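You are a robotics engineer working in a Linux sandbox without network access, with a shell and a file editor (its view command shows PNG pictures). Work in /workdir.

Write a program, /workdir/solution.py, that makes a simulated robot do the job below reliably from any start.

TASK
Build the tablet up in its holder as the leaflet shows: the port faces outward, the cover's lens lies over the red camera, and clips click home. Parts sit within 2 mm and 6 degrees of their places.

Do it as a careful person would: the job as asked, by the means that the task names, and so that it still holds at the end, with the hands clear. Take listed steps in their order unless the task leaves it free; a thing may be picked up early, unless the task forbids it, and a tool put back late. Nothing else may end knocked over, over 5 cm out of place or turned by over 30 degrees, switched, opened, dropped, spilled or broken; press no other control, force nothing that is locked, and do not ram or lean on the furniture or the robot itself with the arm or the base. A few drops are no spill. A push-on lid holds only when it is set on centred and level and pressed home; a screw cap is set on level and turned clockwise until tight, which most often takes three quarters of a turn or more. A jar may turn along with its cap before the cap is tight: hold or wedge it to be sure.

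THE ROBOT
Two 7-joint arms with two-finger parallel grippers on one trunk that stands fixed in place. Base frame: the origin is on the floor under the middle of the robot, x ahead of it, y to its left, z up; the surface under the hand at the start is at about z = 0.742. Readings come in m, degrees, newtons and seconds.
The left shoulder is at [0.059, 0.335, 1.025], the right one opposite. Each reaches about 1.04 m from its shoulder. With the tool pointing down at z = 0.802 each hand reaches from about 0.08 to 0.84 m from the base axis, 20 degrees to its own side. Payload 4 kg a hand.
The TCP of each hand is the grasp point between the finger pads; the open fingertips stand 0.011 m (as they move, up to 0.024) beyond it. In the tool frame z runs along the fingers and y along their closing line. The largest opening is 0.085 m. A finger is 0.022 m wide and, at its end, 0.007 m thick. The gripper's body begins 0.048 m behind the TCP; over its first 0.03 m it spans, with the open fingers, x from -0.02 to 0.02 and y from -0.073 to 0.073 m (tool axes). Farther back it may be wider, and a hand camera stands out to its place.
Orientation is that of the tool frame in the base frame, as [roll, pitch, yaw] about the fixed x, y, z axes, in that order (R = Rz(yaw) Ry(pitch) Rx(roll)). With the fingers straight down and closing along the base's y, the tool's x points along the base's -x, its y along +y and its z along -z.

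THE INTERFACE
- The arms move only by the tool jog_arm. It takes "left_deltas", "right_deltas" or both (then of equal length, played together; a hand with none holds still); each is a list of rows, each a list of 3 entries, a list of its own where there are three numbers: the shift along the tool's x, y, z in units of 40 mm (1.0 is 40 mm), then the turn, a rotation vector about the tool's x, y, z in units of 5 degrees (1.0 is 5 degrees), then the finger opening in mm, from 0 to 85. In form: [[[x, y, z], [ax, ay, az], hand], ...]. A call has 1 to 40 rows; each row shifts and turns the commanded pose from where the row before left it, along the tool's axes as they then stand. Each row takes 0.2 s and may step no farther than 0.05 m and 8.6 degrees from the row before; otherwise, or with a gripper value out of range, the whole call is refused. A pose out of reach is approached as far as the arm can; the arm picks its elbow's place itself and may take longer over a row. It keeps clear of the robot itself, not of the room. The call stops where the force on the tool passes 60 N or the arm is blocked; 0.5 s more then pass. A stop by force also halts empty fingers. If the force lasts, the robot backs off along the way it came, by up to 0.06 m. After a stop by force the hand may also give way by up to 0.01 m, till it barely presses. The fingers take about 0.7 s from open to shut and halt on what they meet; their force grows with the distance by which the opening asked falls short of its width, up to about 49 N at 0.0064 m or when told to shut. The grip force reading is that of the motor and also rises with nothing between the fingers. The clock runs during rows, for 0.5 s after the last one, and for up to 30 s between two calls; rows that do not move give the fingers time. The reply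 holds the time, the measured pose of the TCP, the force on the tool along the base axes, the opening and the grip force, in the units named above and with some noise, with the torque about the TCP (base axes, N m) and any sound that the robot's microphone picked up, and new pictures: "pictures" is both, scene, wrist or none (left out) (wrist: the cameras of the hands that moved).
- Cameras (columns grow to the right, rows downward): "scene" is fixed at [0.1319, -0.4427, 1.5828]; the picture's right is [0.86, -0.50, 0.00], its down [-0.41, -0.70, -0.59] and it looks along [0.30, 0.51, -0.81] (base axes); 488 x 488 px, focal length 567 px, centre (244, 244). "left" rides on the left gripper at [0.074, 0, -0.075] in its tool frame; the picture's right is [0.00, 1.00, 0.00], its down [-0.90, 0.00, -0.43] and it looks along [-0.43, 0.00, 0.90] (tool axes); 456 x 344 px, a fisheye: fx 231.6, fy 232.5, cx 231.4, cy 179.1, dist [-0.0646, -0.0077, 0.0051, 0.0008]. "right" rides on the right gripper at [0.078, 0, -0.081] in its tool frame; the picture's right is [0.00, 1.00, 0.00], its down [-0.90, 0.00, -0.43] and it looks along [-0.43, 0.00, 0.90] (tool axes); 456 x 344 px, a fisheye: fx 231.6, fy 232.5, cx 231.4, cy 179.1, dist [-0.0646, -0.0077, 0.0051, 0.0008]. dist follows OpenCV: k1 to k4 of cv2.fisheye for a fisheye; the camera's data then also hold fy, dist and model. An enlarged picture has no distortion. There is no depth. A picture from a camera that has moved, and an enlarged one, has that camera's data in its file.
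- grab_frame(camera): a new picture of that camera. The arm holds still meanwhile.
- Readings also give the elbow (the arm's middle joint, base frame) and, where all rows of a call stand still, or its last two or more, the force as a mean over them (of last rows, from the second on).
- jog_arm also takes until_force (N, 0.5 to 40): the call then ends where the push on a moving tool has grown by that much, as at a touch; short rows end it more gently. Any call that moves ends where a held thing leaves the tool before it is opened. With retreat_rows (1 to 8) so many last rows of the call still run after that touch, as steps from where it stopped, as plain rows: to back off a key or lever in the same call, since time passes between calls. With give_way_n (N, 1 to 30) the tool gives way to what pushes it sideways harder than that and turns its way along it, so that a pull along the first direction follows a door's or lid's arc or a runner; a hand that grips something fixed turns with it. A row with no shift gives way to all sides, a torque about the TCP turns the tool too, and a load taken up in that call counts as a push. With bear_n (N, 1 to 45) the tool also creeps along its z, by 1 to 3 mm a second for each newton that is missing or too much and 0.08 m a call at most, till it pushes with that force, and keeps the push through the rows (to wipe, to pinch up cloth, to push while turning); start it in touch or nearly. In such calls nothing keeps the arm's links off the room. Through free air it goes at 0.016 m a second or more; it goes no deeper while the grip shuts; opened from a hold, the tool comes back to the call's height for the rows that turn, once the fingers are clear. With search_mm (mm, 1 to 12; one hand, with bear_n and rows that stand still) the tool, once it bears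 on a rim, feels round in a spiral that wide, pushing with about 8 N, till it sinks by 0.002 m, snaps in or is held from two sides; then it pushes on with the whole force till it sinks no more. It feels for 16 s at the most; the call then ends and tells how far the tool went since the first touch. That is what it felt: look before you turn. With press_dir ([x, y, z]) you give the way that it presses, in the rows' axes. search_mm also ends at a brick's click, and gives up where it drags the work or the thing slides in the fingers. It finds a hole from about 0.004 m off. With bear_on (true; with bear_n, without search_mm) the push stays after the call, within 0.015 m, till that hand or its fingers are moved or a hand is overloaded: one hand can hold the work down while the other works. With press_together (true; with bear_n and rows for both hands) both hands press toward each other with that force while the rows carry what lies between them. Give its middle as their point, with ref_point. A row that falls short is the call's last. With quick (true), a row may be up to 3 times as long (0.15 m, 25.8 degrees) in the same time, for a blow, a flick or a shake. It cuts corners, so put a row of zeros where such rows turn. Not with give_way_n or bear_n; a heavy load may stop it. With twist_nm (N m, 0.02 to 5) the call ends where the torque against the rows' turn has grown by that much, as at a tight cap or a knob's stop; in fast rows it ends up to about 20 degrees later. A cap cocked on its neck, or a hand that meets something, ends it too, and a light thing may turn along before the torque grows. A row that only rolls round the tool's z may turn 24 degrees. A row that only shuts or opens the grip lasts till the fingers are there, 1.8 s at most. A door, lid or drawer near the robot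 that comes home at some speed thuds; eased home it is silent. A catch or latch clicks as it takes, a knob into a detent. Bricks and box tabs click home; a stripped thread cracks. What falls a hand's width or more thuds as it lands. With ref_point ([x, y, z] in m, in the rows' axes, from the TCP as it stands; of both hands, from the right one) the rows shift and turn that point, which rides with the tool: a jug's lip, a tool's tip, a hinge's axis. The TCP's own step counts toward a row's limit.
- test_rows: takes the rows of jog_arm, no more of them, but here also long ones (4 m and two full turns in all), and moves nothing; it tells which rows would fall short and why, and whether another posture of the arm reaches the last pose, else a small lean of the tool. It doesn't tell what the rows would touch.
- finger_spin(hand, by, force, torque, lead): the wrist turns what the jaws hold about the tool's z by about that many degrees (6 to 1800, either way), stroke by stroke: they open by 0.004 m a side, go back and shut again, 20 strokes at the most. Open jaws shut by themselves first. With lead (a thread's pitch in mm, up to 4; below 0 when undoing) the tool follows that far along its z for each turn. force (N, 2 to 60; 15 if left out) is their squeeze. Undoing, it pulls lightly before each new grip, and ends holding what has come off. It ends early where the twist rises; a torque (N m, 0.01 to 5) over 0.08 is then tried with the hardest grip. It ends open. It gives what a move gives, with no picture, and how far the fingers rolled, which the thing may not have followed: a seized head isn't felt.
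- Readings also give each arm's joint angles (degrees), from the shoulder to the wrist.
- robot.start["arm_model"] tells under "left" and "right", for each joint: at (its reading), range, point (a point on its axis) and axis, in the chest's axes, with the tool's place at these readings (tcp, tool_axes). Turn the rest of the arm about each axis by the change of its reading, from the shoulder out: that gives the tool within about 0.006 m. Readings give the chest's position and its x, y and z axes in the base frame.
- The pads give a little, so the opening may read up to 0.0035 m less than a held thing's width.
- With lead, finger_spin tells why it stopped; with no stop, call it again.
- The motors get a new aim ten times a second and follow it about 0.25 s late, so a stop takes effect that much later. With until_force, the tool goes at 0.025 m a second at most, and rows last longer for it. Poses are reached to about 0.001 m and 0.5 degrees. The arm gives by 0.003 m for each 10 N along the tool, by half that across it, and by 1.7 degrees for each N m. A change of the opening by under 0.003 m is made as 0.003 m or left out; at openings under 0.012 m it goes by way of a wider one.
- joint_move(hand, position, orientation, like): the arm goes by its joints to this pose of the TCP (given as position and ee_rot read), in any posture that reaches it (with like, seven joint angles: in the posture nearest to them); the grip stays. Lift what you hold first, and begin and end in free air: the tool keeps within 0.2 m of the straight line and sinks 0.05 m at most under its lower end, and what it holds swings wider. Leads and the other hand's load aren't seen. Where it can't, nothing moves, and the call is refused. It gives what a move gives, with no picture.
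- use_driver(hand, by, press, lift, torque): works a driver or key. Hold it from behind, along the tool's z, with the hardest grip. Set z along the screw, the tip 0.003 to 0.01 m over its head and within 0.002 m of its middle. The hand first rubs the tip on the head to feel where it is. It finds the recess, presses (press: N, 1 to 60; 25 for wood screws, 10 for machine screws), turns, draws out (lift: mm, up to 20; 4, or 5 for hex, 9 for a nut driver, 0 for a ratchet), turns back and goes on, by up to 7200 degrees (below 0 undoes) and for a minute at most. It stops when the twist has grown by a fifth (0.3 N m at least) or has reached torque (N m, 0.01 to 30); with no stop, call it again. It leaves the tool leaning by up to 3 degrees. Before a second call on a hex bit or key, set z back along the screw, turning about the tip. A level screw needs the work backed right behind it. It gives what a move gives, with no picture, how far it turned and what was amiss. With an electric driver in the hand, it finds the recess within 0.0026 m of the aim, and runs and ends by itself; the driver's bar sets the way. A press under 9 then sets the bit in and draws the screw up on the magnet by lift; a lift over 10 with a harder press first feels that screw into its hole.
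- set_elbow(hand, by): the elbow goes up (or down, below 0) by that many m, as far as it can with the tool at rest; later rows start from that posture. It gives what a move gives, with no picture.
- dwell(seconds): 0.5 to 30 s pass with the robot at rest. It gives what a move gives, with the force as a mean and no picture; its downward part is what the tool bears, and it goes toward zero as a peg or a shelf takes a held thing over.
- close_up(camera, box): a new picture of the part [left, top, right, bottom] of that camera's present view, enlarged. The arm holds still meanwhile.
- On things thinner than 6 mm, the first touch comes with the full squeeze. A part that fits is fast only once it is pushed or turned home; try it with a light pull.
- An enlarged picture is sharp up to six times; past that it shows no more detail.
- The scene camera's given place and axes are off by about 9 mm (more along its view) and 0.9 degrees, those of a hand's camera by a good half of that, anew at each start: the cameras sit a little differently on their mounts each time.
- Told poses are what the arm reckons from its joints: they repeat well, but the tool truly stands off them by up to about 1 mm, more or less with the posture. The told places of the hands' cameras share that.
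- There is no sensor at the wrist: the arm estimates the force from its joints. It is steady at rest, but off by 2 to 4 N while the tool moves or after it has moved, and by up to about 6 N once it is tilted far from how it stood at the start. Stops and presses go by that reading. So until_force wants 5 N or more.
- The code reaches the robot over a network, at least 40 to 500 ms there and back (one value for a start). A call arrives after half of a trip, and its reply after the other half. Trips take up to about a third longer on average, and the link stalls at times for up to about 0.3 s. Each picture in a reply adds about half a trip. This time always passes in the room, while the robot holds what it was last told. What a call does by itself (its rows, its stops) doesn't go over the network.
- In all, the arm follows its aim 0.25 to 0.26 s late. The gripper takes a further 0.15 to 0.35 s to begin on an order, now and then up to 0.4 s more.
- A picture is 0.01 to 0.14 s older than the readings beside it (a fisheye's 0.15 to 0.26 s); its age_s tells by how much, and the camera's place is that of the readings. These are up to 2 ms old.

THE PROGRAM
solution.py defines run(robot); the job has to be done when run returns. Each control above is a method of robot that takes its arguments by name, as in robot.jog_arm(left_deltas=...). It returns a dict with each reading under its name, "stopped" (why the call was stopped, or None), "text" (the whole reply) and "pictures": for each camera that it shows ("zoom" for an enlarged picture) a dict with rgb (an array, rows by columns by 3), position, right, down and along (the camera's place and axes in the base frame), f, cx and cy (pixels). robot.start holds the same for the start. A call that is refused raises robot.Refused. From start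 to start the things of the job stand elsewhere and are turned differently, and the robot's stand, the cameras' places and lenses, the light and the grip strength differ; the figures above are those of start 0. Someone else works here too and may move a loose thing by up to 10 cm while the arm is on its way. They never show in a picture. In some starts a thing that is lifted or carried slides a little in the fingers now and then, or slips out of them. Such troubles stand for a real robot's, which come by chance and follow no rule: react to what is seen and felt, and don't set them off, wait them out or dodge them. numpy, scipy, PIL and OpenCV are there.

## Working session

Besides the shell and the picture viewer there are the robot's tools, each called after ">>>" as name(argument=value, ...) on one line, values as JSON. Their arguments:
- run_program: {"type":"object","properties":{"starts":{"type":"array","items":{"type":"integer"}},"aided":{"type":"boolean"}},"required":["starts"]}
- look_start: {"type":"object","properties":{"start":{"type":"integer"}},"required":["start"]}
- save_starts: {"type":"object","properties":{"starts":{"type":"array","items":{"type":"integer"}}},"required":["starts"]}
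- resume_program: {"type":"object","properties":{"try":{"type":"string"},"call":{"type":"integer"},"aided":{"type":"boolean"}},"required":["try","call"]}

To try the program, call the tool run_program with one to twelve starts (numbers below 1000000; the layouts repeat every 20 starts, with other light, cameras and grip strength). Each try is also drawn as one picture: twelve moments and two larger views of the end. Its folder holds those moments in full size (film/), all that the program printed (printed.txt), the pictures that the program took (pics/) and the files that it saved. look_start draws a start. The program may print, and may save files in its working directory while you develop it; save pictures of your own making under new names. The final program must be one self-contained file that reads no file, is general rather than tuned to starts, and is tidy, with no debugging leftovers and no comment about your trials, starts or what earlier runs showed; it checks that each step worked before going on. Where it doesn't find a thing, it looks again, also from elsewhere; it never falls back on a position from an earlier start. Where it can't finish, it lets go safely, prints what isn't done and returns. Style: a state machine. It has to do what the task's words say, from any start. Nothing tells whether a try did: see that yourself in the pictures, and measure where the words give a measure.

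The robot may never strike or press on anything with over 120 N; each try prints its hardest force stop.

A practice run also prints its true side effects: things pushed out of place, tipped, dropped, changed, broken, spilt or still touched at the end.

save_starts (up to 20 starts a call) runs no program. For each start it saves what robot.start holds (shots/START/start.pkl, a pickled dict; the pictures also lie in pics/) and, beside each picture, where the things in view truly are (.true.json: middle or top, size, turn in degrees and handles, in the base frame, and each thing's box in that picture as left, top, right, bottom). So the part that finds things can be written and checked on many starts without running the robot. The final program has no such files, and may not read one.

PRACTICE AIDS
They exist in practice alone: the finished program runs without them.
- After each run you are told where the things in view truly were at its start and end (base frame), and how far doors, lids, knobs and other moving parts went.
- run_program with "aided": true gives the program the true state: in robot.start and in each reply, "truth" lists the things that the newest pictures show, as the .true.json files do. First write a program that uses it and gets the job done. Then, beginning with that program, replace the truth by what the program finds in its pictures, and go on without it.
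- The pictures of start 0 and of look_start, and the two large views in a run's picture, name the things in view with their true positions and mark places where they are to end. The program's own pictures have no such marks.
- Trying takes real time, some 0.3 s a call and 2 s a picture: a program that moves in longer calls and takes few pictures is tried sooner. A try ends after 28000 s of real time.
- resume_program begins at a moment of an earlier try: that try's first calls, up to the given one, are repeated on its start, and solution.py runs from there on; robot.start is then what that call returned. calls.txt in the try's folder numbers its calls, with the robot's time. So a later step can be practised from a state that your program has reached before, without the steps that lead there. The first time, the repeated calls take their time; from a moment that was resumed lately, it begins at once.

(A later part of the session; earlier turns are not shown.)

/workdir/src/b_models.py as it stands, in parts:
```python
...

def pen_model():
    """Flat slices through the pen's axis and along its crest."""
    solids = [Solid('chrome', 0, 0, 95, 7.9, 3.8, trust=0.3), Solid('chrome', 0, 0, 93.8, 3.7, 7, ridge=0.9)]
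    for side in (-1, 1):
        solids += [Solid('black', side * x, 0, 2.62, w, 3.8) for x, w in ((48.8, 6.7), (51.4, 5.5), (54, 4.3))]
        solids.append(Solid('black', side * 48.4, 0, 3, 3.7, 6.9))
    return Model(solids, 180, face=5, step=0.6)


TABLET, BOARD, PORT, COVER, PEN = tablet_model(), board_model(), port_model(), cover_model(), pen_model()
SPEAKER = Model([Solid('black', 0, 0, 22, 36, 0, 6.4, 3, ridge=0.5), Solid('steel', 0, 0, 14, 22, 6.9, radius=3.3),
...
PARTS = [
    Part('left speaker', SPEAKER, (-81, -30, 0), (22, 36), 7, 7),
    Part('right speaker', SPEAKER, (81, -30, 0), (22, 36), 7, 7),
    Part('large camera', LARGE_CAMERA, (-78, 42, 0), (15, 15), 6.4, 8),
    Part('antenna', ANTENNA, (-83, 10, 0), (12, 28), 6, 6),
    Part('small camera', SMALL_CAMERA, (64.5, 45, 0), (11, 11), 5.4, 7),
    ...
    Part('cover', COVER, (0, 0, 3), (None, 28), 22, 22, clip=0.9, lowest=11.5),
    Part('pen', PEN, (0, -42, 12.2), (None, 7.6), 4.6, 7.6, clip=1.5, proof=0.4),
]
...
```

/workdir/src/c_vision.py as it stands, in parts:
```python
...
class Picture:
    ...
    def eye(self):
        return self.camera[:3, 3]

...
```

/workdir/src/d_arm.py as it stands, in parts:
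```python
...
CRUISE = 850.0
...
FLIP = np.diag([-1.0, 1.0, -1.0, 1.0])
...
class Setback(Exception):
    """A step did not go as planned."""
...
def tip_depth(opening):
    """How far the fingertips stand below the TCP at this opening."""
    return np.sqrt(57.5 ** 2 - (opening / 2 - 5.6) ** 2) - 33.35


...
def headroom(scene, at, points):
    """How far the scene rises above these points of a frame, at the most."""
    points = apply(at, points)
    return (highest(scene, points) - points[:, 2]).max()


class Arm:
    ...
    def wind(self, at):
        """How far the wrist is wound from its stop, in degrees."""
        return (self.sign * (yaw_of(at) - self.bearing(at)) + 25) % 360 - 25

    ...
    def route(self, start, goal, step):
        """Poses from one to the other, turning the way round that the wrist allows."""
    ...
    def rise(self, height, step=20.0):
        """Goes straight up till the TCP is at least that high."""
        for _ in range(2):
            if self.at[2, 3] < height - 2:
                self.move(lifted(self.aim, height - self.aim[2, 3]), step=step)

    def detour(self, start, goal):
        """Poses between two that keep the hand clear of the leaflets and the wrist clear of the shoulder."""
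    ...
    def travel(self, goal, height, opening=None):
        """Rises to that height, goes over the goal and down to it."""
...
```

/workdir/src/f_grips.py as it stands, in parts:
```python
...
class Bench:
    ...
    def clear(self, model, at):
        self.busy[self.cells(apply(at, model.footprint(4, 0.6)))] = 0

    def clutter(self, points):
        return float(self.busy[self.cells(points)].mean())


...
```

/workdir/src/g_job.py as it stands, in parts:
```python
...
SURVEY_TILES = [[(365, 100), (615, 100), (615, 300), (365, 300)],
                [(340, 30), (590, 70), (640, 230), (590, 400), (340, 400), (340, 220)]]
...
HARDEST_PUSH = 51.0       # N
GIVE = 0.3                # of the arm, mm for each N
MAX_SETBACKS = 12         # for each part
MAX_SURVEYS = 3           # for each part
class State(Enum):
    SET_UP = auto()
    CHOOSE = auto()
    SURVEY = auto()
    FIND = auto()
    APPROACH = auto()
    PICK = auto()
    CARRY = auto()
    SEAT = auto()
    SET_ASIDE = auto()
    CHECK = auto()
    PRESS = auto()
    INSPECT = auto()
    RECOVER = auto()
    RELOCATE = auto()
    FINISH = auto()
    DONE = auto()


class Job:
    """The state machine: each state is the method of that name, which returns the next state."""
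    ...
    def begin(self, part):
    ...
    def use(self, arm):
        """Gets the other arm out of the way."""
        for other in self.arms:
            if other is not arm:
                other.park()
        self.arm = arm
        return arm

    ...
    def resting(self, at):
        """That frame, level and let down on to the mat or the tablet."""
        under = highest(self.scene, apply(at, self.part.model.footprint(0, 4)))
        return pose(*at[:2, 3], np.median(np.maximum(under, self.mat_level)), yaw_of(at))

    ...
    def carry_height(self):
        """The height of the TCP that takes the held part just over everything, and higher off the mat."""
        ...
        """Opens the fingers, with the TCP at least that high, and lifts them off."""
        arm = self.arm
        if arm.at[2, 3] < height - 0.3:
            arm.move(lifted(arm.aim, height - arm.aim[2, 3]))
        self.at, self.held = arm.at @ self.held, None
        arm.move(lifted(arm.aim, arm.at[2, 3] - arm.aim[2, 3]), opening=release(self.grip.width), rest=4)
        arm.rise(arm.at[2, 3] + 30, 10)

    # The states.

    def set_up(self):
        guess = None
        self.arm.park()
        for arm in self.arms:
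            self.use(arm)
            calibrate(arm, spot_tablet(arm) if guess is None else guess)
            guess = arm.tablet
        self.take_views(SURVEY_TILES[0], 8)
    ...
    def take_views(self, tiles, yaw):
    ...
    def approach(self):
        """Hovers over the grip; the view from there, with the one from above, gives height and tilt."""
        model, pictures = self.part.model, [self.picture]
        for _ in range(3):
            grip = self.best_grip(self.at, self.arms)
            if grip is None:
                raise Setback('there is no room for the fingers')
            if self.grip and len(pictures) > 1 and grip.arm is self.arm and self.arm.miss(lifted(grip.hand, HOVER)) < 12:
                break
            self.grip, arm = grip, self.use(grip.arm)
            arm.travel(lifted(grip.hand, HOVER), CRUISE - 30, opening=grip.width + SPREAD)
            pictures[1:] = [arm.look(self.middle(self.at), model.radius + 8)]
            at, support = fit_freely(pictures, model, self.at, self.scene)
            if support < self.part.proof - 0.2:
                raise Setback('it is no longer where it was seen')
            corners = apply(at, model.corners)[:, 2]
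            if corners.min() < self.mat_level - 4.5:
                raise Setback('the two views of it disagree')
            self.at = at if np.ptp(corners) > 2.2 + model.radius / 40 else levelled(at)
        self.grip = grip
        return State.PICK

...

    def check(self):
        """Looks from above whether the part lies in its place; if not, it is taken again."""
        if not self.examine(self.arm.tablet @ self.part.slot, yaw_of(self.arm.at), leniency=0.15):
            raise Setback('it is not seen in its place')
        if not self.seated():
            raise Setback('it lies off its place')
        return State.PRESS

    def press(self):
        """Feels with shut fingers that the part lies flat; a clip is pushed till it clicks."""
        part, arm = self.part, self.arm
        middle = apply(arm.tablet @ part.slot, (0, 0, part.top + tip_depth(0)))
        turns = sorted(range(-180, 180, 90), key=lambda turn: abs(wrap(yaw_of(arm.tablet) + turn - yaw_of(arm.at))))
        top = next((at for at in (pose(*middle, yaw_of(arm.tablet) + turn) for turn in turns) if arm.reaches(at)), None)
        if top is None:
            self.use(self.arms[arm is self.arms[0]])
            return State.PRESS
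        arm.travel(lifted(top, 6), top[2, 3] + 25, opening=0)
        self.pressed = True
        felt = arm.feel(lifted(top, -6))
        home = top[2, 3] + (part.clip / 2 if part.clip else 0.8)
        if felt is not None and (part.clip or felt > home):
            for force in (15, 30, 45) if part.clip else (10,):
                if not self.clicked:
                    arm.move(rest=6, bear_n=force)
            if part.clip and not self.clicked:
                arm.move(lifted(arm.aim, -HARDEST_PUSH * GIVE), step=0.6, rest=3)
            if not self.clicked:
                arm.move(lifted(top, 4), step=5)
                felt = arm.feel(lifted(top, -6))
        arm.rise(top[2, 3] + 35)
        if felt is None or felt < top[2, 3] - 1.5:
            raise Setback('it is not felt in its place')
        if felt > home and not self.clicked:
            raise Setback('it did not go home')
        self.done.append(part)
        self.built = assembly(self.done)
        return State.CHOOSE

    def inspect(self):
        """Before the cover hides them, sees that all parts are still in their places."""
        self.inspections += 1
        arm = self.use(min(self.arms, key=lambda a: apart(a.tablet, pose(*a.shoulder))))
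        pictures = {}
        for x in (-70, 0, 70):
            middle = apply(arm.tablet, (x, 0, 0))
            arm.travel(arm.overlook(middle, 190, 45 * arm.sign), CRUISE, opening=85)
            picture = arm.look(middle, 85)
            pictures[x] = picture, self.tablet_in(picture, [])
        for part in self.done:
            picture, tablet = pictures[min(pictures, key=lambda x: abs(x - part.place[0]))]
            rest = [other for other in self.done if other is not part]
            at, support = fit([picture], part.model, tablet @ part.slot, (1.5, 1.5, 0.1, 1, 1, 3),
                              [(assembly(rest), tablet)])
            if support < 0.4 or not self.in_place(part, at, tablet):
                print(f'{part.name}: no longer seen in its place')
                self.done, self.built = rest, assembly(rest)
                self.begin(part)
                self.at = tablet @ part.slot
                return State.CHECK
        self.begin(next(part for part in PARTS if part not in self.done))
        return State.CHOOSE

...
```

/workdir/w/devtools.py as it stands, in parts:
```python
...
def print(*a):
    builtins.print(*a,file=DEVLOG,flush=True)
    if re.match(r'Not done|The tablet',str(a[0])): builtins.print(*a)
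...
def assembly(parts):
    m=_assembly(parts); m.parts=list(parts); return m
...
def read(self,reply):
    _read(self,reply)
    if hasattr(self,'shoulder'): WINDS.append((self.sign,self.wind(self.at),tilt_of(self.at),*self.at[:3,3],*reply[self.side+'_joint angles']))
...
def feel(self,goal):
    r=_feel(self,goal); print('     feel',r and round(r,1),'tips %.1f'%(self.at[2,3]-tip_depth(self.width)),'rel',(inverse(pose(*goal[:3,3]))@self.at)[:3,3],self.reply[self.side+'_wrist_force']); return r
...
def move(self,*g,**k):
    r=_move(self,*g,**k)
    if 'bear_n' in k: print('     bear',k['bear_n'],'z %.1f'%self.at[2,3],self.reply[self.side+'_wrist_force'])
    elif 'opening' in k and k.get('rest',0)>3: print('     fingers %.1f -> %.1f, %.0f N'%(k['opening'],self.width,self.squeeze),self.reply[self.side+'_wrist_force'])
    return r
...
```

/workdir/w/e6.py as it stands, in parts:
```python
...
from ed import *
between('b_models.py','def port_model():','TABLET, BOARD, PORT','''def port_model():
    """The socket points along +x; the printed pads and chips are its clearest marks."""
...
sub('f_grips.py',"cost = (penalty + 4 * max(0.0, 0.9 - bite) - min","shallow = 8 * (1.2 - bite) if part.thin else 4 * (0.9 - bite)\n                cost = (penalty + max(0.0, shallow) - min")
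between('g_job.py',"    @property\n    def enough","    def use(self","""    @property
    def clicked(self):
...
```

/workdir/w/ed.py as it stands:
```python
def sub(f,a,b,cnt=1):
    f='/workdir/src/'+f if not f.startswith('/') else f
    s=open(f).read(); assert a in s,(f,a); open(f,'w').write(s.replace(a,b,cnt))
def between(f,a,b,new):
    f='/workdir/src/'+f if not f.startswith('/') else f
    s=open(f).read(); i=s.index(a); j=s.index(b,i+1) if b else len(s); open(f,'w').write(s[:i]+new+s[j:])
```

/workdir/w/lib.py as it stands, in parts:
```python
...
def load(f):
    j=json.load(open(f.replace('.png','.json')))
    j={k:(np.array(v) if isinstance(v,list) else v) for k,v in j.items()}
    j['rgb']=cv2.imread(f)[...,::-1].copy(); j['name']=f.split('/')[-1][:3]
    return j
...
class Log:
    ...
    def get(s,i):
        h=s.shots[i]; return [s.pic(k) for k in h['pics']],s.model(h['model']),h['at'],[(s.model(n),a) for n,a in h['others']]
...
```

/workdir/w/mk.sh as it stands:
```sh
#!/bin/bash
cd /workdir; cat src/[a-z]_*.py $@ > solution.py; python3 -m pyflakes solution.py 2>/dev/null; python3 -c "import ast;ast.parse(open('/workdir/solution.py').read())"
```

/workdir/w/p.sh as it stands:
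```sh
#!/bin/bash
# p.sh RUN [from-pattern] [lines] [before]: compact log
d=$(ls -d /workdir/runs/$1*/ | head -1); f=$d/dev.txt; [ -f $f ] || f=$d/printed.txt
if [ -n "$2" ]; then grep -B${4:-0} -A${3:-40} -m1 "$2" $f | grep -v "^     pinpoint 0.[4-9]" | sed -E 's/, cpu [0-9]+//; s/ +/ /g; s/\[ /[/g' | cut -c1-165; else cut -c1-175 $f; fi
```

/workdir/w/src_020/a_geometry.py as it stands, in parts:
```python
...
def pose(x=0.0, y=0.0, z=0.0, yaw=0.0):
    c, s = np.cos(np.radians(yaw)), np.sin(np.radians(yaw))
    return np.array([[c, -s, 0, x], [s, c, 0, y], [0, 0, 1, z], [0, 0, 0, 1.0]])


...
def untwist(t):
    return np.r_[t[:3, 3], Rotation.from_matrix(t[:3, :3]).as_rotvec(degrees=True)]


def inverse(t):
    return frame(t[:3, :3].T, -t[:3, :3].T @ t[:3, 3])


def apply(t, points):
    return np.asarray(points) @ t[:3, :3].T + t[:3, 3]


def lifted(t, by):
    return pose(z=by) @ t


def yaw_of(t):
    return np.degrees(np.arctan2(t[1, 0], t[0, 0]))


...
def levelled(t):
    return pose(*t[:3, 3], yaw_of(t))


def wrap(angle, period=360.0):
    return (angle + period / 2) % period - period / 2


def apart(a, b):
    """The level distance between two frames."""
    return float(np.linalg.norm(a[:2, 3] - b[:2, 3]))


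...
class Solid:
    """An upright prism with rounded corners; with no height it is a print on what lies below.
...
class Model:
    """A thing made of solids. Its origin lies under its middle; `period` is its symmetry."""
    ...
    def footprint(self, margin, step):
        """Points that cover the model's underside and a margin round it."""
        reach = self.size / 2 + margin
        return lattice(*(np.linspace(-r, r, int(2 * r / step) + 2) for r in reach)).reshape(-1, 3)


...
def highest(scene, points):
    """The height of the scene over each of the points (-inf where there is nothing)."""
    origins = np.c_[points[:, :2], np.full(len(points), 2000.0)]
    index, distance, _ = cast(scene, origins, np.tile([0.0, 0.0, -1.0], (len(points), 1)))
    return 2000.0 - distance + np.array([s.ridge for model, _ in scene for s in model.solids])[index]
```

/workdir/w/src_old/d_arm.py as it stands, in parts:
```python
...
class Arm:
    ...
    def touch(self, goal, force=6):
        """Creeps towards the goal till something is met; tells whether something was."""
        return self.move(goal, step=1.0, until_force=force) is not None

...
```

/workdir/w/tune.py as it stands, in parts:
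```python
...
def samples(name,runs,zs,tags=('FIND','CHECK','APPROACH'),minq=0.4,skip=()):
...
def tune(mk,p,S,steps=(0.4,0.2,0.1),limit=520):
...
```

View /workdir/w/a.png

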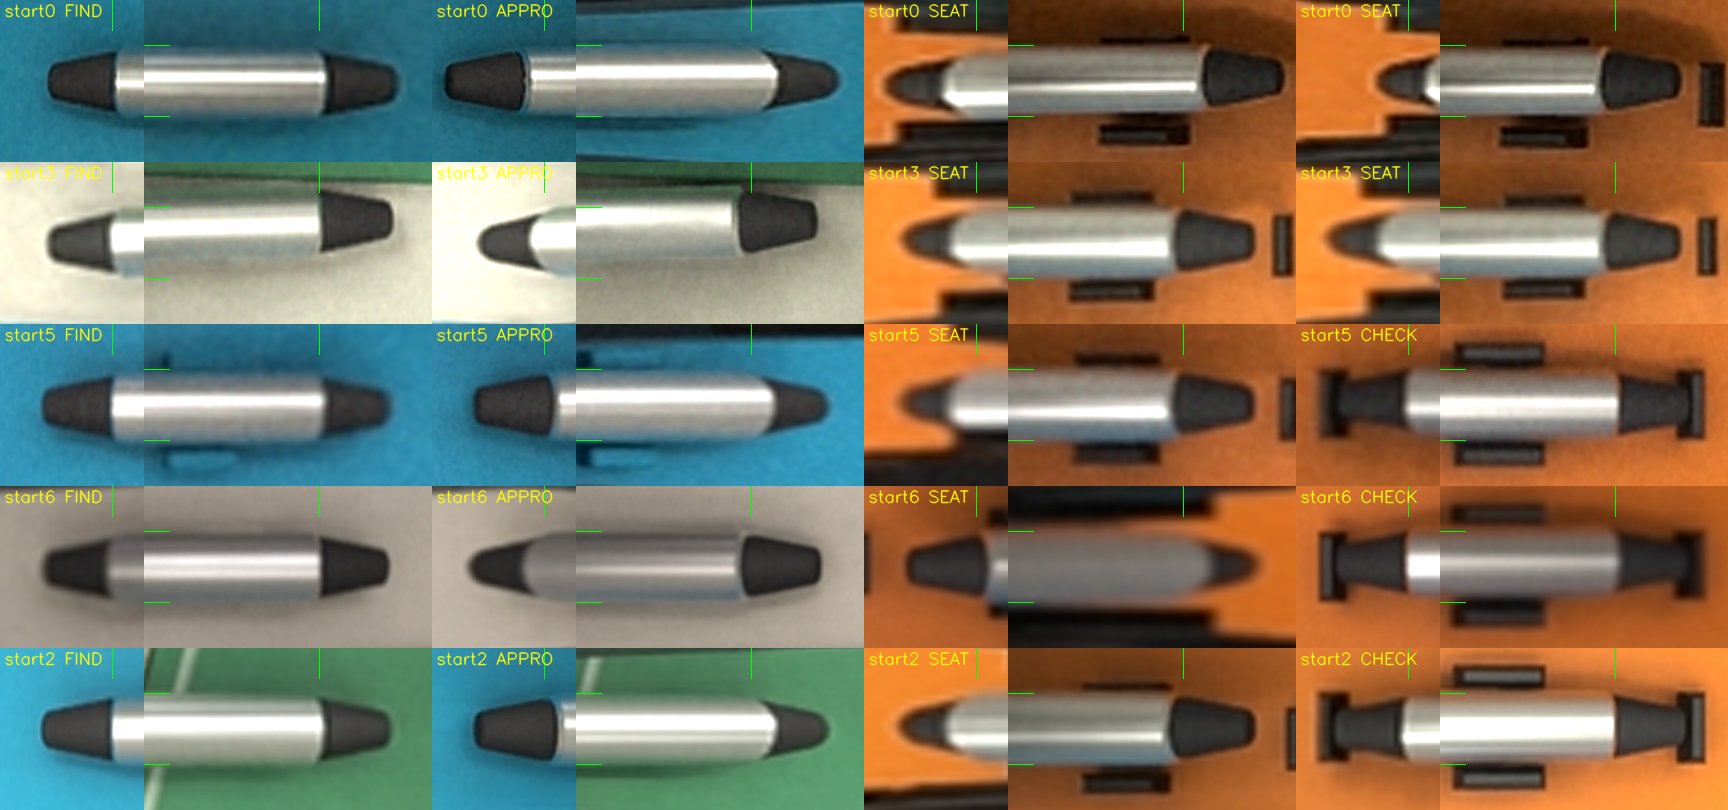

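```bash
cd /workdir/w && cat tune.py; cat t19.py; cat t11.py
```

```text
from lib import *
import sys
def samples(name,runs,zs,tags=('FIND','CHECK','APPROACH'),minq=0.4,skip=()):
    S=[]; m=globals()[name]
    for run in runs:
        L=Log(run)
        for i,h in enumerate(L.shots):
            if h['model']!=name or h['tag'].split()[0] not in tags or (run,i) in skip: continue
            P,_,at,o=L.get(i); z=min(zs,key=lambda z:abs(z-at[2,3]))
            if abs(z-at[2,3])>3: continue
            a=levelled(along_ray(P[-1],at,z-at[2,3]))
            a=pinpoint(P[-1],m,a)[1]
            a,q=max([fit(P[-1:],m,a@pose(dx,dy),(2,2,0.05,0.05,0.05,2),o,reaches=NARROW) for dx in(-.6,0,.6) for dy in (-.6,0,.6)],key=lambda f:f[1])
            if q>minq: S.append((P[-1:],a,o,run[-1]+' %d'%i))
    print(len(S),'samples'); return S
def tune(mk,p,S,steps=(0.4,0.2,0.1),limit=520):
    t0=time.time()
    def score(p,keep=False):
        m=mk(p); t=0
        for k,(P,a,o,n) in enumerate(S):
            a2,q=fit(P,m,a,(2,2,0.1,0.1,0.1,2),o,reaches=(0.6,0.5)); e=Edges(P[0],m,a2,o); e.find(a2,0.6)
            t+=(e.trust*np.exp(-(e.errors(a2)/0.25)**2)*(e.weight>0.2*e.trust)).sum()/e.trust.sum()
            if keep: S[k]=(P,levelled(pose(*(a2[:2,3]-a[:2,3]))@a),o,n)
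        return t/len(S)
    best=score(p); print(best)
    for d in steps:
        for k in p:
            if time.time()-t0>limit: break
            for s in (d,-d):
                moved=False
                for _ in range(3):
                    q=dict(p); q[k]=round(p[k]+s,2); v=score(q)
                    if v>best+0.0015: best,p,moved=v,q,True
                    else: break
                if moved: break
        best=score(p,True); print('%.3f'%best,p,flush=True)
    m=mk(p)
    for P,a,o,n in S:
        b,q=fit_freely(P,m,a,o); print(n,'%.2f'%q,untwist(inverse(a)@b))
from tune import *
def mk(p):
    s=[Solid('chrome',0,0,p['L'],p['W'],p['z'],trust=0.3),Solid('chrome',0,0,p['L2'],p['W2'],p['z2'])]
    for side in (-1,1):
        s+=[Solid('black',side*(p['L']/2+p['tl']*(k+0.5)),0,p['tl']+0.02,p['w0']+k*(p['w2']-p['w0'])/2,p['z']) for k in range(3)]
        s.append(Solid('black',side*(p['L2']/2+1.5),0,3,p['W2'],p['z2']-0.1))
    return Model(s,180,face=5,step=0.6)
p=dict(L=93.6,W=7.4,z=3.8,L2=93.6,W2=3.5,z2=7,tl=2.6,w0=6.2,w2=4.3)
S=samples('PEN',['020_start3','021_start0'],[740.1,742.05,766.2],minq=0.2,skip=[('020_start3',154)])
tune(mk,p,S,steps=(0.5,0.3,0.15))
# regression of logged fits with the present code
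from lib import *
import sys
for run in sys.argv[2:]:
    L=Log(run)
    for i,h in enumerate(L.shots):
        if not (isinstance(h['model'],str) and h['model'] in sys.argv[1].split(',')) and sys.argv[1]!='all': continue
        if h['tag'].startswith('SET_UP') or not isinstance(h['model'],str): continue
        P,m,at,o=L.get(i); t=time.time()
        if h['tag'].split()[0] in('FIND','APPROACH','CHECK'): a,q=fit_freely(P,m,h['start'],o)
        elif h['tag'].startswith('SEAT'): a,q=fit(P,m,h['start'],(1.5,1.5,m.radius/60,.7,.7,2),o)
        else: a,q=fit(P,m,h['start'],(1.5,1.5,.1,1,1,3),o)
        print(run[-6:],i,h['tag'],h['model'],'q %.2f'%q,'z %.1f tilt %.1f'%(a[2,3],tilt_of(a)),'vs old',untwist(inverse(at)@a),'%.1fs'%(time.time()-t))
```

```bash
cd /workdir/w && cat > t33.py <<'E'
from tune import *
import lib
def mk(p):
    s=[Solid('chrome',0,0,p['L'],p['W'],p['z'],trust=0.06),Solid('chrome',0,0,p['L2'],p['W2'],p['z2'],trust=0.5,ridge=0.9)]
    for side in (-1,1):
        s+=[Solid('black',side*(p['L']/2+p['tl']*(k+0.5)),0,p['tl']+0.02,p['w0']+k*(p['w2']-p['w0'])/2,p['z'],trust=1.5) for k in range(3)]
        s.append(Solid('black',side*(p['L2']/2+1.5),0,3,p['W2'],p['z2']-0.1))
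    return Model(s,180,face=5,step=0.4)
p=dict(L=95,W=7.6,z=3.8,L2=93.8,W2=3.7,z2=7,tl=2.6,w0=6.7,w2=4.3)
import tune as T
T.PEN=mk(p)
S=samples('PEN',['020_start3','021_start0','022_start2','022_start5','022_start6'],[740.1,742.05,766.2],minq=0.2,skip=[('020_start3',154)])
tune(mk,p,S,steps=(0.3,0.15))
E
python3 t33.py
```

```text
17 samples
0.5847066200783947
0.608 {'L': 95.3, 'W': 7.6, 'z': 3.5, 'L2': 93.8, 'W2': 4.0, 'z2': 7, 'tl': 2.6, 'w0': 6.7, 'w2': 4.3}
0.628 {'L': 95.3, 'W': 7.6, 'z': 3.65, 'L2': 93.8, 'W2': 4.0, 'z2': 7, 'tl': 2.6, 'w0': 6.55, 'w2': 4.45}
3 149 0.91 [ 0.   -0.   -0.05 -0.    0.03  0.  ]
3 150 0.71 [ 0.3   0.01  0.9  -0.   -0.57 -0.02]
0 185 0.82 [ 0.    0.   -0.41  0.    0.27 -0.01]
0 186 0.74 [ 0.25 -0.02 -0.42  0.   -0.55 -0.03]
0 190 0.80 [-0.1  -0.   -0.69 -0.   -0.39  0.01]
2 139 0.85 [-0.02  0.    0.15 -0.   -0.28  0.  ]
2 140 0.75 [ 0.88 -0.05 -1.61  0.   -1.81 -0.01]
2 143 0.74 [-0.05  0.01 -0.48  0.   -0.11 -0.01]
5 141 0.89 [-0.02 -0.    0.06  0.   -0.17 -0.  ]
5 142 0.85 [ 0.04 -0.01  0.1   0.   -0.59 -0.02]
5 145 0.72 [-0.06  0.   -0.27 -0.   -0.31  0.01]
5 147 0.77 [-0.08  0.02 -0.44 -0.   -0.44 -0.02]
5 149 0.72 [ 0.19  0.02 -0.78 -0.   -1.14 -0.  ]
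5 153 0.70 [-0.11 -0.03 -0.5  -0.   -0.51 -0.04]
6 156 0.85 [ 0.    0.01  0.27  0.    0.32 -0.02]
6 157 0.77 [-0.42  0.01 -0.67 -0.    1.39 -0.01]
6 160 0.73 [ 0.14 -0.   -0.26 -0.    1.23 -0.01]
```

```bash
cd /workdir && python3 - <<'E'
import sys; sys.path.insert(0,'w')
from ed import *
between('b_models.py','def pen_model():','TABLET, BOARD','''def pen_model():
    """Flat slices through the pen's axis and along its crest; its flanks mirror the ground, its black tips are clear."""
    solids = [Solid('chrome', 0, 0, 95.3, 7.6, 3.65, trust=0.06), Solid('chrome', 0, 0, 93.8, 4, 7, trust=0.5, ridge=0.9)]
    for side in (-1, 1):
        solids += [Solid('black', side * x, 0, 2.62, w, 3.65, trust=1.5) for x, w in ((48.95, 6.55), (51.55, 5.5), (54.15, 4.45))]
        solids.append(Solid('black', side * 48.4, 0, 3, 4, 6.9))
    return Model(solids, 180, face=5, step=0.4)


''')
sub('b_models.py',"clip=1.5, proof=0.4)","clip=1.5, proof=0.5)")
E
cd w && python3 t11.py PEN 021_start0 021_start4 022_start2 022_start5 022_start6 | cut -c1-130
```

```text
start0 185 FIND pen PEN q 0.82 z 741.6 tilt 0.2 vs old [-0.21 -0.22 -1.9   0.01 -4.95 -0.11] 0.1s
start0 186 APPROACH pen PEN q 0.69 z 741.7 tilt 0.3 vs old [-0.46  0.03 -3.06  0.02 -4.87  0.14] 0.5s
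start0 187 SEAT pen PEN q 0.39 z 779.2 tilt 1.0 vs old [-0.21 -0.27  0.56  0.13  0.78  0.3 ] 0.1s
start0 188 SEAT pen PEN q 0.38 z 779.0 tilt 1.1 vs old [-3.4  -0.14 -2.79 -0.12 -3.67 -0.25] 0.1s
start0 190 CHECK pen PEN q 0.80 z 765.5 tilt 0.4 vs old [ 0.32  0.37 -0.04  0.    2.73 -0.21] 0.2s
start4 147 FIND pen PEN q 0.28 z 735.0 tilt 0.1 vs old [ 0.84 -0.06 -2.36  0.    1.09  0.04] 0.3s
start4 148 FIND pen PEN q 0.32 z 734.7 tilt 1.4 vs old [-0.39  0.02 -3.32  0.    0.35  0.06] 0.3s
start4 149 FIND pen PEN q 0.27 z 734.0 tilt 0.0 vs old [ 2.36 -0.06 -2.72  0.    0.11  0.01] 0.3s
start4 150 APPROACH pen PEN q 0.27 z 732.4 tilt 0.5 vs old [ 7.08  0.94 21.38  0.    0.39 -0.01] 0.5s
start4 151 FIND pen PEN q 0.28 z 734.4 tilt 1.2 vs old [ 0.77  0.01 -2.09  0.    0.61  0.03] 0.3s
start4 152 FIND pen PEN q 0.27 z 733.3 tilt 0.2 vs old [-1.77 -0.01 -3.55  0.    1.03  0.05] 0.3s
start4 153 FIND pen PEN q 0.26 z 733.0 tilt 0.9 vs old [ 0.76 -0.05 -2.78  0.    0.47  0.03] 0.3s
start4 154 FIND pen PEN q 0.34 z 760.9 tilt 0.7 vs old [ 0.36 -0.09 -3.37 -0.   -0.2   0.1 ] 0.6s
start4 155 FIND pen PEN q 0.31 z 758.4 tilt 3.4 vs old [ 1.46  2.19  3.29  0.02  4.97 -0.25] 0.6s
start4 156 FIND pen PEN q 0.32 z 761.4 tilt 4.1 vs old [ 0.69 -0.14 -0.75  0.01  3.34 -0.15] 0.6s
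start4 157 FIND pen PEN q 0.58 z 757.0 tilt 4.5 vs old [-0.49  0.01 -1.33 -0.02 -1.41  0.17] 0.6s
start4 158 FIND pen PEN q 0.48 z 754.5 tilt 1.2 vs old [-0.13  0.01 -1.46 -0.01  1.45 -0.07] 0.6s
start4 160 FIND pen PEN q 0.47 z 757.2 tilt 5.7 vs old [ 0.07  0.11  2.18 -0.02 -4.49  0.06] 0.6s
start4 161 FIND pen PEN q 0.35 z 752.3 tilt 1.8 vs old [-0.31  0.01 -1.39  0.    0.76 -0.06] 0.6s
start4 162 FIND pen PEN q 0.44 z 756.3 tilt 1.4 vs old [ 0.61  0.18  2.66  0.   -2.   -0.03] 0.6s
start4 164 FIND pen PEN q 0.37 z 757.3 tilt 1.0 vs old [ 0.22  0.13  0.99  0.   -1.34 -0.  ] 0.6s
start4 165 FIND pen PEN q 0.41 z 759.0 tilt 1.1 vs old [ 0.2   0.08  0.13  0.    2.57 -0.16] 0.6s
start4 166 FIND pen PEN q 0.43 z 758.7 tilt 0.7 vs old [-0.13 -0.06 -1.09  0.    0.56 -0.05] 0.6s
start4 168 FIND pen PEN q 0.38 z 753.0 tilt 3.0 vs old [ 0.97 -0.04 -2.09  0.    2.98 -0.06] 0.6s
start4 169 FIND pen PEN q 0.46 z 758.6 tilt 1.2 vs old [-0.44 -0.11 -1.83  0.01 -0.09 -0.13] 0.6s
start4 170 FIND pen PEN q 0.39 z 758.3 tilt 0.8 vs old [-0.68  0.18  1.54  0.    1.73 -0.26] 0.6s
start4 172 FIND pen PEN q 0.41 z 758.9 tilt 0.6 vs old [-0.14  0.01 -1.01 -0.    0.75  0.01] 0.6s
start2 139 FIND pen PEN q 0.85 z 742.2 tilt 0.3 vs old [-0.04 -0.07 -0.17  0.   -0.41  0.  ] 0.0s
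start2 140 APPROACH pen PEN q 0.65 z 742.5 tilt 0.1 vs old [ 0.07  0.01  0.06 -0.    0.18  0.04] 0.5s
start2 141 SEAT pen PEN q 0.81 z 778.2 tilt 0.7 vs old [-0.34  0.13 -0.37 -0.3   0.33 -0.02] 0.1s
start2 143 CHECK pen PEN q 0.78 z 765.3 tilt 4.6 vs old [-0.56 -0.4  -0.54  0.03 -4.97  0.35] 0.6s
start5 141 FIND pen PEN q 0.89 z 742.2 tilt 0.1 vs old [-0.03 -0.29 -0.21  0.   -0.37 -0.06] 0.0s
start5 142 APPROACH pen PEN q 0.76 z 742.7 tilt 0.0 vs old [ 0.06 -0.06  0.02  0.    0.07 -0.02] 0.4s
start5 143 SEAT pen PEN q 0.84 z 777.7 tilt 1.0 vs old [-0.35  0.12 -0.48 -0.01  0.46  0.03] 0.1s
start5 145 CHECK pen PEN q 0.72 z 766.0 tilt 0.1 vs old [ 0.82  2.29  0.27 -0.08  6.33 -0.07] 0.6s
start5 147 FIND pen PEN q 0.78 z 765.8 tilt 0.1 vs old [ 0.55  2.21  0.87 -0.05  3.43 -0.06] 0.6s
start5 149 APPROACH pen PEN q 0.45 z 765.5 tilt 1.1 vs old [ 0.03  0.27  0.18  0.    0.05 -0.18] 1.1s
start5 150 SEAT pen PEN q 0.46 z 777.7 tilt 1.2 vs old [-0.29 -0.73 -0.09 -0.49  0.64  1.33] 0.1s
start5 151 SEAT pen PEN q 0.86 z 777.2 tilt 1.2 vs old [ 0.12  0.05  0.51 -0.23 -0.41 -0.07] 0.1s
start5 153 CHECK pen PEN q 0.72 z 765.7 tilt 0.8 vs old [ 0.98  0.77 -3.1   0.02 -0.72 -0.88] 0.6s
start6 156 FIND pen PEN q 0.83 z 740.4 tilt 0.2 vs old [ 0.1  -0.07 -0.45 -0.    0.52  0.07] 0.1s
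start6 157 APPROACH pen PEN q 0.75 z 740.9 tilt 0.2 vs old [-0.06  0.01 -0.04 -0.   -0.07  0.06] 0.5s
start6 158 SEAT pen PEN q 0.75 z 777.6 tilt 0.7 vs old [ 0.41  0.03 -0.65  0.01 -0.44  0.01] 0.1s
start6 160 CHECK pen PEN q 0.72 z 765.9 tilt 1.1 vs old [ 0.05  0.72 -0.32 -0.02  0.42  0.73] 0.6s
```

```bash
cd /workdir && python3 - <<'E'
import sys; sys.path.insert(0,'w')
from ed import *
f='g_job.py'
sub(f,"    SET_ASIDE = auto()\n","    SET_ASIDE = auto()\n    NUDGE = auto()\n")
sub(f,'''    # The states.
''','''    def touch(self, point, yaw):
        """Lets shut fingers, square to yaw, down on to a point; gives how far above it they rest, or None."""
        for arm in sorted(self.arms, key=lambda a: a is not self.arm):
            poses = [pose(*point[:2], point[2] + tip_depth(0), yaw + turn) for turn in range(0, 360, 90)]
            top = min(filter(arm.reaches, poses), key=lambda at: abs(arm.wind(at) - arm.wind(arm.at)), default=None)
            if top is not None:
                self.use(arm).travel(lifted(top, 6 if arm.opening == 0 else 9), top[2, 3] + 25, opening=0)
                felt = arm.feel(lifted(top, -6))
                return None if felt is None else felt - top[2, 3]
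        raise Setback('no arm reaches it')

    def open_ground(self, at):
        """A place nearby to which the part can slide, with as much room round it as may be."""
        model = self.part.model
        underside, around = apply(at, model.footprint(-0.5, 2)), model.footprint(13, 2)
        places = []
        for angle in range(0, 360, 45):
            for distance in range(4, 33, 4):
                shift = pose(*apply(pose(yaw=yaw_of(at) + angle), (distance, 0, 0)))
                if headroom(self.scene, shift, underside) > max(1.0, headroom(self.scene, np.eye(4), underside)):
                    break
                place = self.resting(shift @ at)
                ring = apply(place, around)
                crowded = np.mean(highest(self.scene, ring) > place[2, 3] + 0.5) + self.bench.clutter(ring)
                places.append((crowded + 0.002 * distance, shift @ levelled(at)))
        if not places:
            raise Setback('it is hemmed in')
        return min(places, key=lambda place: place[0])[1]

    # The states.
''')
sub(f,'''            if grip is None:
                raise Setback('there is no room for the fingers')
''','''            if len(pictures) > 1 and grip is None or len(self.failed_grips) > 2:
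                return State.NUDGE
            if grip is None:
                return State.NUDGE
''')
sub(f,'''            if len(pictures) > 1 and grip is None or len(self.failed_grips) > 2:
                return State.NUDGE
            if grip is None:
                return State.NUDGE
''','''            if grip is None or len(self.failed_grips) > 2:
                return State.NUDGE
''')
sub(f,'''    def check(self):
''','''    def nudge(self):
        """Slides a part that cannot be gripped by its top: into its place if that is close, else into the open."""
        part, start = self.part, levelled(self.at)
        error = inverse(start) @ self.arm.tablet @ part.slot
        turn = wrap(yaw_of(error), part.model.period)
        self.detours, self.failed_grips, self.pressed = self.detours + 1, [], False
        if apart(error, pose()) < 6 and abs(turn) < 10 and self.detours % 3:
            goal = start @ pose(*error[:2, 3], 0, turn)
        else:
            goal = self.open_ground(self.at)
        if self.touch(apply(self.at, (0, 0, part.top)), yaw_of(start)) is None:
            raise Setback('it is not felt where it was seen')
        arm = self.arm
        arm.move(goal @ inverse(start) @ arm.aim, step=1.5, rest=3, bear_n=8)
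        arm.rise(arm.at[2, 3] + 30, 10)
        self.bench.clear(part.model, start)
        self.leads.insert(0, self.resting(goal))
        return State.FIND if self.setbacks + self.detours <= MAX_SETBACKS else State.FINISH

    def check(self):
''')
between(f,'    def press(self):','    def inspect(self):','''    def press(self):
        """Feels with shut fingers that the part lies flat; a clip is pushed till it clicks."""
        part = self.part
        top, yaw = apply(self.arm.tablet @ part.slot, (0, 0, part.top)), yaw_of(self.arm.tablet)
        self.pressed = True
        proud, arm = self.touch(top, yaw), self.arm
        home = part.clip / 2 if part.clip else 0.8
        if proud is not None and (part.clip or proud > home) and proud < part.clip + 3:
            for force in (15, 30, 45) if part.clip else (10,):
                if not self.clicked:
                    arm.move(rest=6, bear_n=force)
            if part.clip and not self.clicked:
                arm.move(lifted(arm.aim, -HARDEST_PUSH * GIVE), step=0.6, rest=3)
            if not self.clicked:
                proud = self.touch(top, yaw)
        arm.rise(arm.at[2, 3] + 35)
        if proud is None or proud < -1.5:
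            raise Setback('it is not felt in its place')
        if proud > home and not self.clicked:
            raise Setback('it did not go home')
        self.done.append(part)
        self.built = assembly(self.done)
        return State.CHOOSE

''')
sub(f,"self.use(arm).travel(lifted(top, 6 if arm.opening == 0 else 9), top[2, 3] + 25, opening=0)","self.use(arm).travel(lifted(top, 7), top[2, 3] + 25, opening=0)")
E
grep -n "def touch" -A12 src/g_job.py
```

```text
197:    def touch(self, point, yaw):
198-        """Lets shut fingers, square to yaw, down on to a point; gives how far above it they rest, or None."""
199-        for arm in sorted(self.arms, key=lambda a: a is not self.arm):
200-            poses = [pose(*point[:2], point[2] + tip_depth(0), yaw + turn) for turn in range(0, 360, 90)]
201-            top = min(filter(arm.reaches, poses), key=lambda at: abs(arm.wind(at) - arm.wind(arm.at)), default=None)
202-            if top is not None:
203-                self.use(arm).travel(lifted(top, 7), top[2, 3] + 25, opening=0)
204-                felt = arm.feel(lifted(top, -6))
205-                return None if felt is None else felt - top[2, 3]
206-        raise Setback('no arm reaches it')
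207-
208-    def open_ground(self, at):
209-        """A place nearby to which the part can slide, with as much room round it as may be."""
```

```bash
cd /workdir && cat > w/mkresume.py <<'E'
# mkresume.py RUN NDONE ARM x y z yaw -> w/resume.py
from lib import *
import sys,base64
L=Log(sys.argv[1]); k=int(L.dir.split('start')[-1])
st=pickle.load(open(f'/workdir/shots/{k%20}/start.pkl','rb'))
cal={}
for side in ('left','right'):
    d={a:(np.array(b).tolist() if not isinstance(b,str) else b) for a,b in st['pictures'][side].items() if a!='rgb'}
    cal[side]=dict(wide=d,**{a:np.array(b).tolist() for a,b in L.L['cal'][side].items()})
open('/workdir/w/resume.py','w').write(f'''
CAL={cal!r}
_init=Job.__init__
def init(self,robot):
    robot.start=dict(robot.start,pictures={{s:dict(CAL[s]['wide'],rgb=np.zeros((344,456,3),np.uint8)) for s in CAL}})
    _init(self,robot)
    for a in self.arms:
        for n in ('mount','gain','tablet','camera'): setattr(a,n,np.array(CAL[a.side][n]))
    self.arm=self.arms[{int(sys.argv[3]=='right')}]
Job.__init__=init
def set_up(self):
    self.done=PARTS[:{sys.argv[2]}]; self.built=assembly(self.done)
    self.arm.rise(CRUISE)
    self.take_views(SURVEY_TILES[0],8)
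    self.begin(PARTS[{sys.argv[2]}])
    lead={list(map(float,sys.argv[4:8]))}
    if not lead: return State.CHOOSE
    self.at=pose(*lead); self.leads=[self.resting(self.at)]
    return State.FIND
Job.set_up=set_up
''')
E
cat > w/faults.py <<'E'

# dev only: the harness opens the fingers in mid-carry, to try the recovery
import random
FAULT={}
_carry=Job.carry
def carry(self):
    arm=self.arm; n=FAULT.get(self.part.name,0)
    if n>=FAULTS.get(self.part.name,FAULTS['*']): return _carry(self)
    FAULT[self.part.name]=n+1
    hover = arm.tablet @ lifted(self.part.slot, 12) @ inverse(self.held)
    h=self.carry_height(); legs=[lifted(at,max(0.,h-at[2,3])) for at in (arm.aim,hover)]
    legs[1:1]=arm.detour(*legs); poses=[arm.aim]
    for g in legs+[hover]: poses+=arm.route(poses[-1],g,40)
    k=RNG.randrange(max(1,len(poses)*FROM//10),len(poses))
    steps=[untwist(FLIP@inverse(a)@b@FLIP) for a,b in zip(poses,poses[1:])]
    rows=[[(s[:3]/40).tolist(),(s[3:]/5).tolist(),arm.opening if i<k-3 else min(85,self.grip.width+6)] for i,s in enumerate(steps[:k])][:40]
    arm.read(arm.robot.jog_arm(**{arm.side+'_deltas':rows})); arm.aim=poses[len(rows)]; arm.opening=rows[-1][2]
    print('FAULT row %d of %d'%(k,len(steps)),'part in tablet',apply(inverse(arm.tablet),(arm.at@self.held)[:3,3]))
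    raise Setback('let fall by the harness')
Job.carry=carry
_setup=Job.set_up
def set_up(self):
    global RNG
    r=_setup(self); RNG=random.Random(int(self.arm.tablet[0,3]*1000)); return r
Job.set_up=set_up
E
cd w && python3 mkresume.py 022_start1 7 right 559 -57 758 -90 && cd .. && cat > w/stop.py <<'E'

_choose=Job.choose
def choose(self):
    return State.FINISH if len(self.done)>=9 else _choose(self)
Job.choose=choose
E
w/mk.sh w/devtools.py w/resume.py w/stop.py
```

```text
(no output)
```

>>> resume_program(try="022_start1", call=270, aided=true)

```text
start 1: the program ran to its end; ended at 966 s after 95 calls; force stops 0; side effects: none; picture: runs/023_start1/film.png
truly, at the start (base frame, m): tablet speaker middle [0.339, 0.08, 0.745], turned -26.0 degrees; tablet speaker middle [0.357, -0.138, 0.745], turned -96.0 degrees; antenna block middle [0.258, 0.065, 0.743], turned 3.0 degrees; vibration motor middle [0.429, -0.091, 0.745], turned -129.0 degrees; charging port board middle [0.357, -0.063, 0.745], turned -171.0 degrees; large camera middle [0.284, -0.169, 0.746], turned -65.0 degrees; small camera middle [0.606, 0.006, 0.745], turned 67.0 degrees; tablet main board middle [0.519, -0.26, 0.748], turned -63.0 degrees; tablet battery middle [0.463, -0.207, 0.745], turned -74.0 degrees; tablet battery middle [0.338, -0.267, 0.745], turned 167.0 degrees; battery bridge middle [0.399, -0.347, 0.744], turned -121.0 degrees; battery bridge middle [0.601, -0.278, 0.744], turned 80.0 degrees; shield can middle [0.67, -0.373, 0.742], turned -72.0 degrees; card reader middle [0.415, -0.271, 0.744], turned -146.0 degrees; modem module middle [0.586, -0.194, 0.744], turned 120.0 degrees; tablet back cover middle [0.5, 0.142, 0.753],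 turned 4.0 degrees
truly, at the end (base frame, m): tablet speaker middle [0.491, 0.021, 0.757], turned -90.0 degrees; tablet speaker middle [0.49, -0.141, 0.757], turned -90.0 degrees; antenna block middle [0.53, 0.023, 0.757], turned -90.0 degrees; vibration motor middle [0.526, -0.141, 0.757], turned -152.0 degrees; charging port board middle [0.554, -0.145, 0.757], turned -90.0 degrees; large camera middle [0.563, 0.018, 0.758], turned 0.0 degrees; small camera middle [0.565, -0.124, 0.757], turned -1.0 degrees; tablet main board middle [0.56, -0.059, 0.756], turned -90.0 degrees; tablet battery middle [0.463, -0.207, 0.745], turned -74.0 degrees; tablet battery middle [0.338, -0.267, 0.745], turned 167.0 degrees; battery bridge middle [0.399, -0.347, 0.744], turned -121.0 degrees; battery bridge middle [0.601, -0.278, 0.744], turned 80.0 degrees; shield can middle [0.67, -0.373, 0.742], turned -72.0 degrees; card reader middle [0.415, -0.271, 0.744], turned -146.0 degrees; modem module middle [0.566, -0.09, 0.759], turned 90.0 degrees; tablet back cover middle [0.5, 0.142, 0.753], turned 4.0 degrees
Not done: card reader, shield can, left battery, right battery, left bridge, right bridge, cover, pen
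```

```bash
cd /workdir && w/p.sh 023 "^FIND main" 50
```

```text
FIND main board [call 18, 736 s]
 pinpoint 0.37
 #0 fit_freely BOARD q=0.57 [558.99 -57.49 758.39] yaw -90.3 tilt 8.1 d [-0.21 0.13 1.83 8.04 1.24 -0.31]
 #1 fit built q=0.64 [519.84 -60.02 753.77] yaw -90.2 tilt 0.0 d [0.25 -0.03 0.03 -0. -0. 0.01]
 offset main board [-2.65 -0.36 4.63 8.04 1.25 -0.25]
APPROACH main board [call 21, 745 s]
 #2 fit_freely BOARD q=0.49 [558.89 -56.91 758.53] yaw -90.5 tilt 12.1 d [-0.59 -0.08 0.14 4.07 -1.49 0.11]
NUDGE main board [call 23, 759 s]
 feel 786.7 tips 762.8 rel [0.14 0.88 6.38] [-0.1, -1.0, 4.9]
 bear 8 z 786.5 [-1.2, 1.8, 8.2]
FIND main board [call 29, 774 s]
 pinpoint 0.37
 #3 fit_freely BOARD q=0.63 [558.73 -57.66 757.86] yaw -90.2 tilt 8.2 d [0.25 0.33 1.1 8.17 0.9 -0.1 ]
 #4 fit built q=0.65 [520.18 -59.8 753.74] yaw -90.2 tilt 0.0 d [-0.07 0.32 -0. -0. -0. 0. ]
 offset main board [-2.27 -0.96 4.13 8.17 0.91 -0.03]
APPROACH main board [call 32, 779 s]
 #5 fit_freely BOARD q=0.45 [558.66 -57.46 758.44] yaw -90.2 tilt 13.1 d [-0.2 0.01 0.58 4.88 -0.42 0.06]
NUDGE main board [call 34, 793 s]
 feel 786.8 tips 762.9 rel [0.65 -0.01 6.58] [1.3, 0.1, 4.1]
 bear 8 z 786.4 [0.0, 2.4, 8.4]
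FIND main board [call 40, 808 s]
 pinpoint 0.38
 #6 fit_freely BOARD q=0.62 [558.45 -58.16 757.72] yaw -90.1 tilt 8.1 d [-0.03 0.62 0.96 8.03 0.9 -0.05]
 #7 fit built q=0.65 [520.09 -59.95 753.71] yaw -90.2 tilt 0.0 d [0.11 0.1 -0.03 -0. -0. 0. ]
 offset main board [-1.92 -1.14 4.02 8.03 0.91 0.02]
APPROACH main board [call 43, 813 s]
 #8 fit_freely BOARD q=0.50 [558.42 -57.61 758.09] yaw -90.3 tilt 11.7 d [-0.56 0.01 0.36 3.69 -1.37 -0.01]
NUDGE main board [call 45, 828 s]
 feel 786.5 tips 762.6 rel [-0. 0.37 6.62] [0.3, -0.7, 3.7]
 bear 8 z 786.2 [-1.5, -2.1, 8.5]
FIND main board [call 51, 843 s]
 pinpoint 0.36
 #9 fit_freely BOARD q=0.57 [558.99 -54.78 758.44] yaw -90.1 tilt 8.5 d [-0.38 0.54 1.68 8.44 0.62 -0.05]
APPROACH main board [call 54, 848 s]
 #10 fit_freely BOARD q=0.53 [558.99 -54.54 758.45] yaw -90.3 tilt 12.3 d [-0.23 0.01 0.01 3.86 -0.9 -0. ]
NUDGE main board [call 56, 863 s]
 feel 786.6 tips 762.7 rel [0.06 0.22 6.36] [-0.1, -0.1, 4.3]
 bear 8 z 782.1 [-0.2, -1.4, 1.3]
FIND main board [call 61, 878 s]
 #11 fit_freely BOARD q=0.64 [559.85 -59.62 755.17] yaw -90.0 tilt 0.9 d [-0.4 0.17 1.42 0.84 0.29 0.12]
 #12 fit built q=0.68 [520.51 -59.56 753.76] yaw -90.2 tilt 0.0 d [-0.33 0.48 0.02 -0. -0.01 0.02]
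 offset main board [-0.05 -0.16 1.42 0.85 0.3 0.17]
PRESS main board [call 63, 882 s]
 feel 781.9 tips 758.0 rel [0.68 -0.52 6.28] [1.1, 0.0, 4.1]
CHOOSE main board [call 67, 904 s]
 leads [(586.0, -193.0, 742.0, 122), (607.0, -279.0, 742.0, 81), (595.0, -276.0, 742.0, 81), (287.0, -176.0, 742.0, 0), (284.0, -338.0, 742.0, 95)]
FIND modem [call 67, 904 s]
 #13 fit_freely MODEM q=0.92 [585.91 -193.63 741.9 ] yaw 119.6 tilt 0.2 d [-0.24 -0.07 -0.04 0.07 0.21 -0.46]
APPROACH modem [call 69, 914 s]
```

```bash
cd /workdir && python3 - <<'E'
import sys; sys.path.insert(0,'w')
from ed import *
f='g_job.py'
sub(f,"            goal = start @ pose(*error[:2, 3], 0, turn)\n","            goal = start @ pose(*error[:2, 3] * (1 + SLACK / (apart(error, pose()) + 0.1)), 0, turn)\n")
sub(f,"MAX_SETBACKS =","SLACK = 2.0               # a dragging finger goes so far before the part follows\nMAX_SETBACKS =")
E
w/mk.sh w/devtools.py
```

```text
(no output)
```

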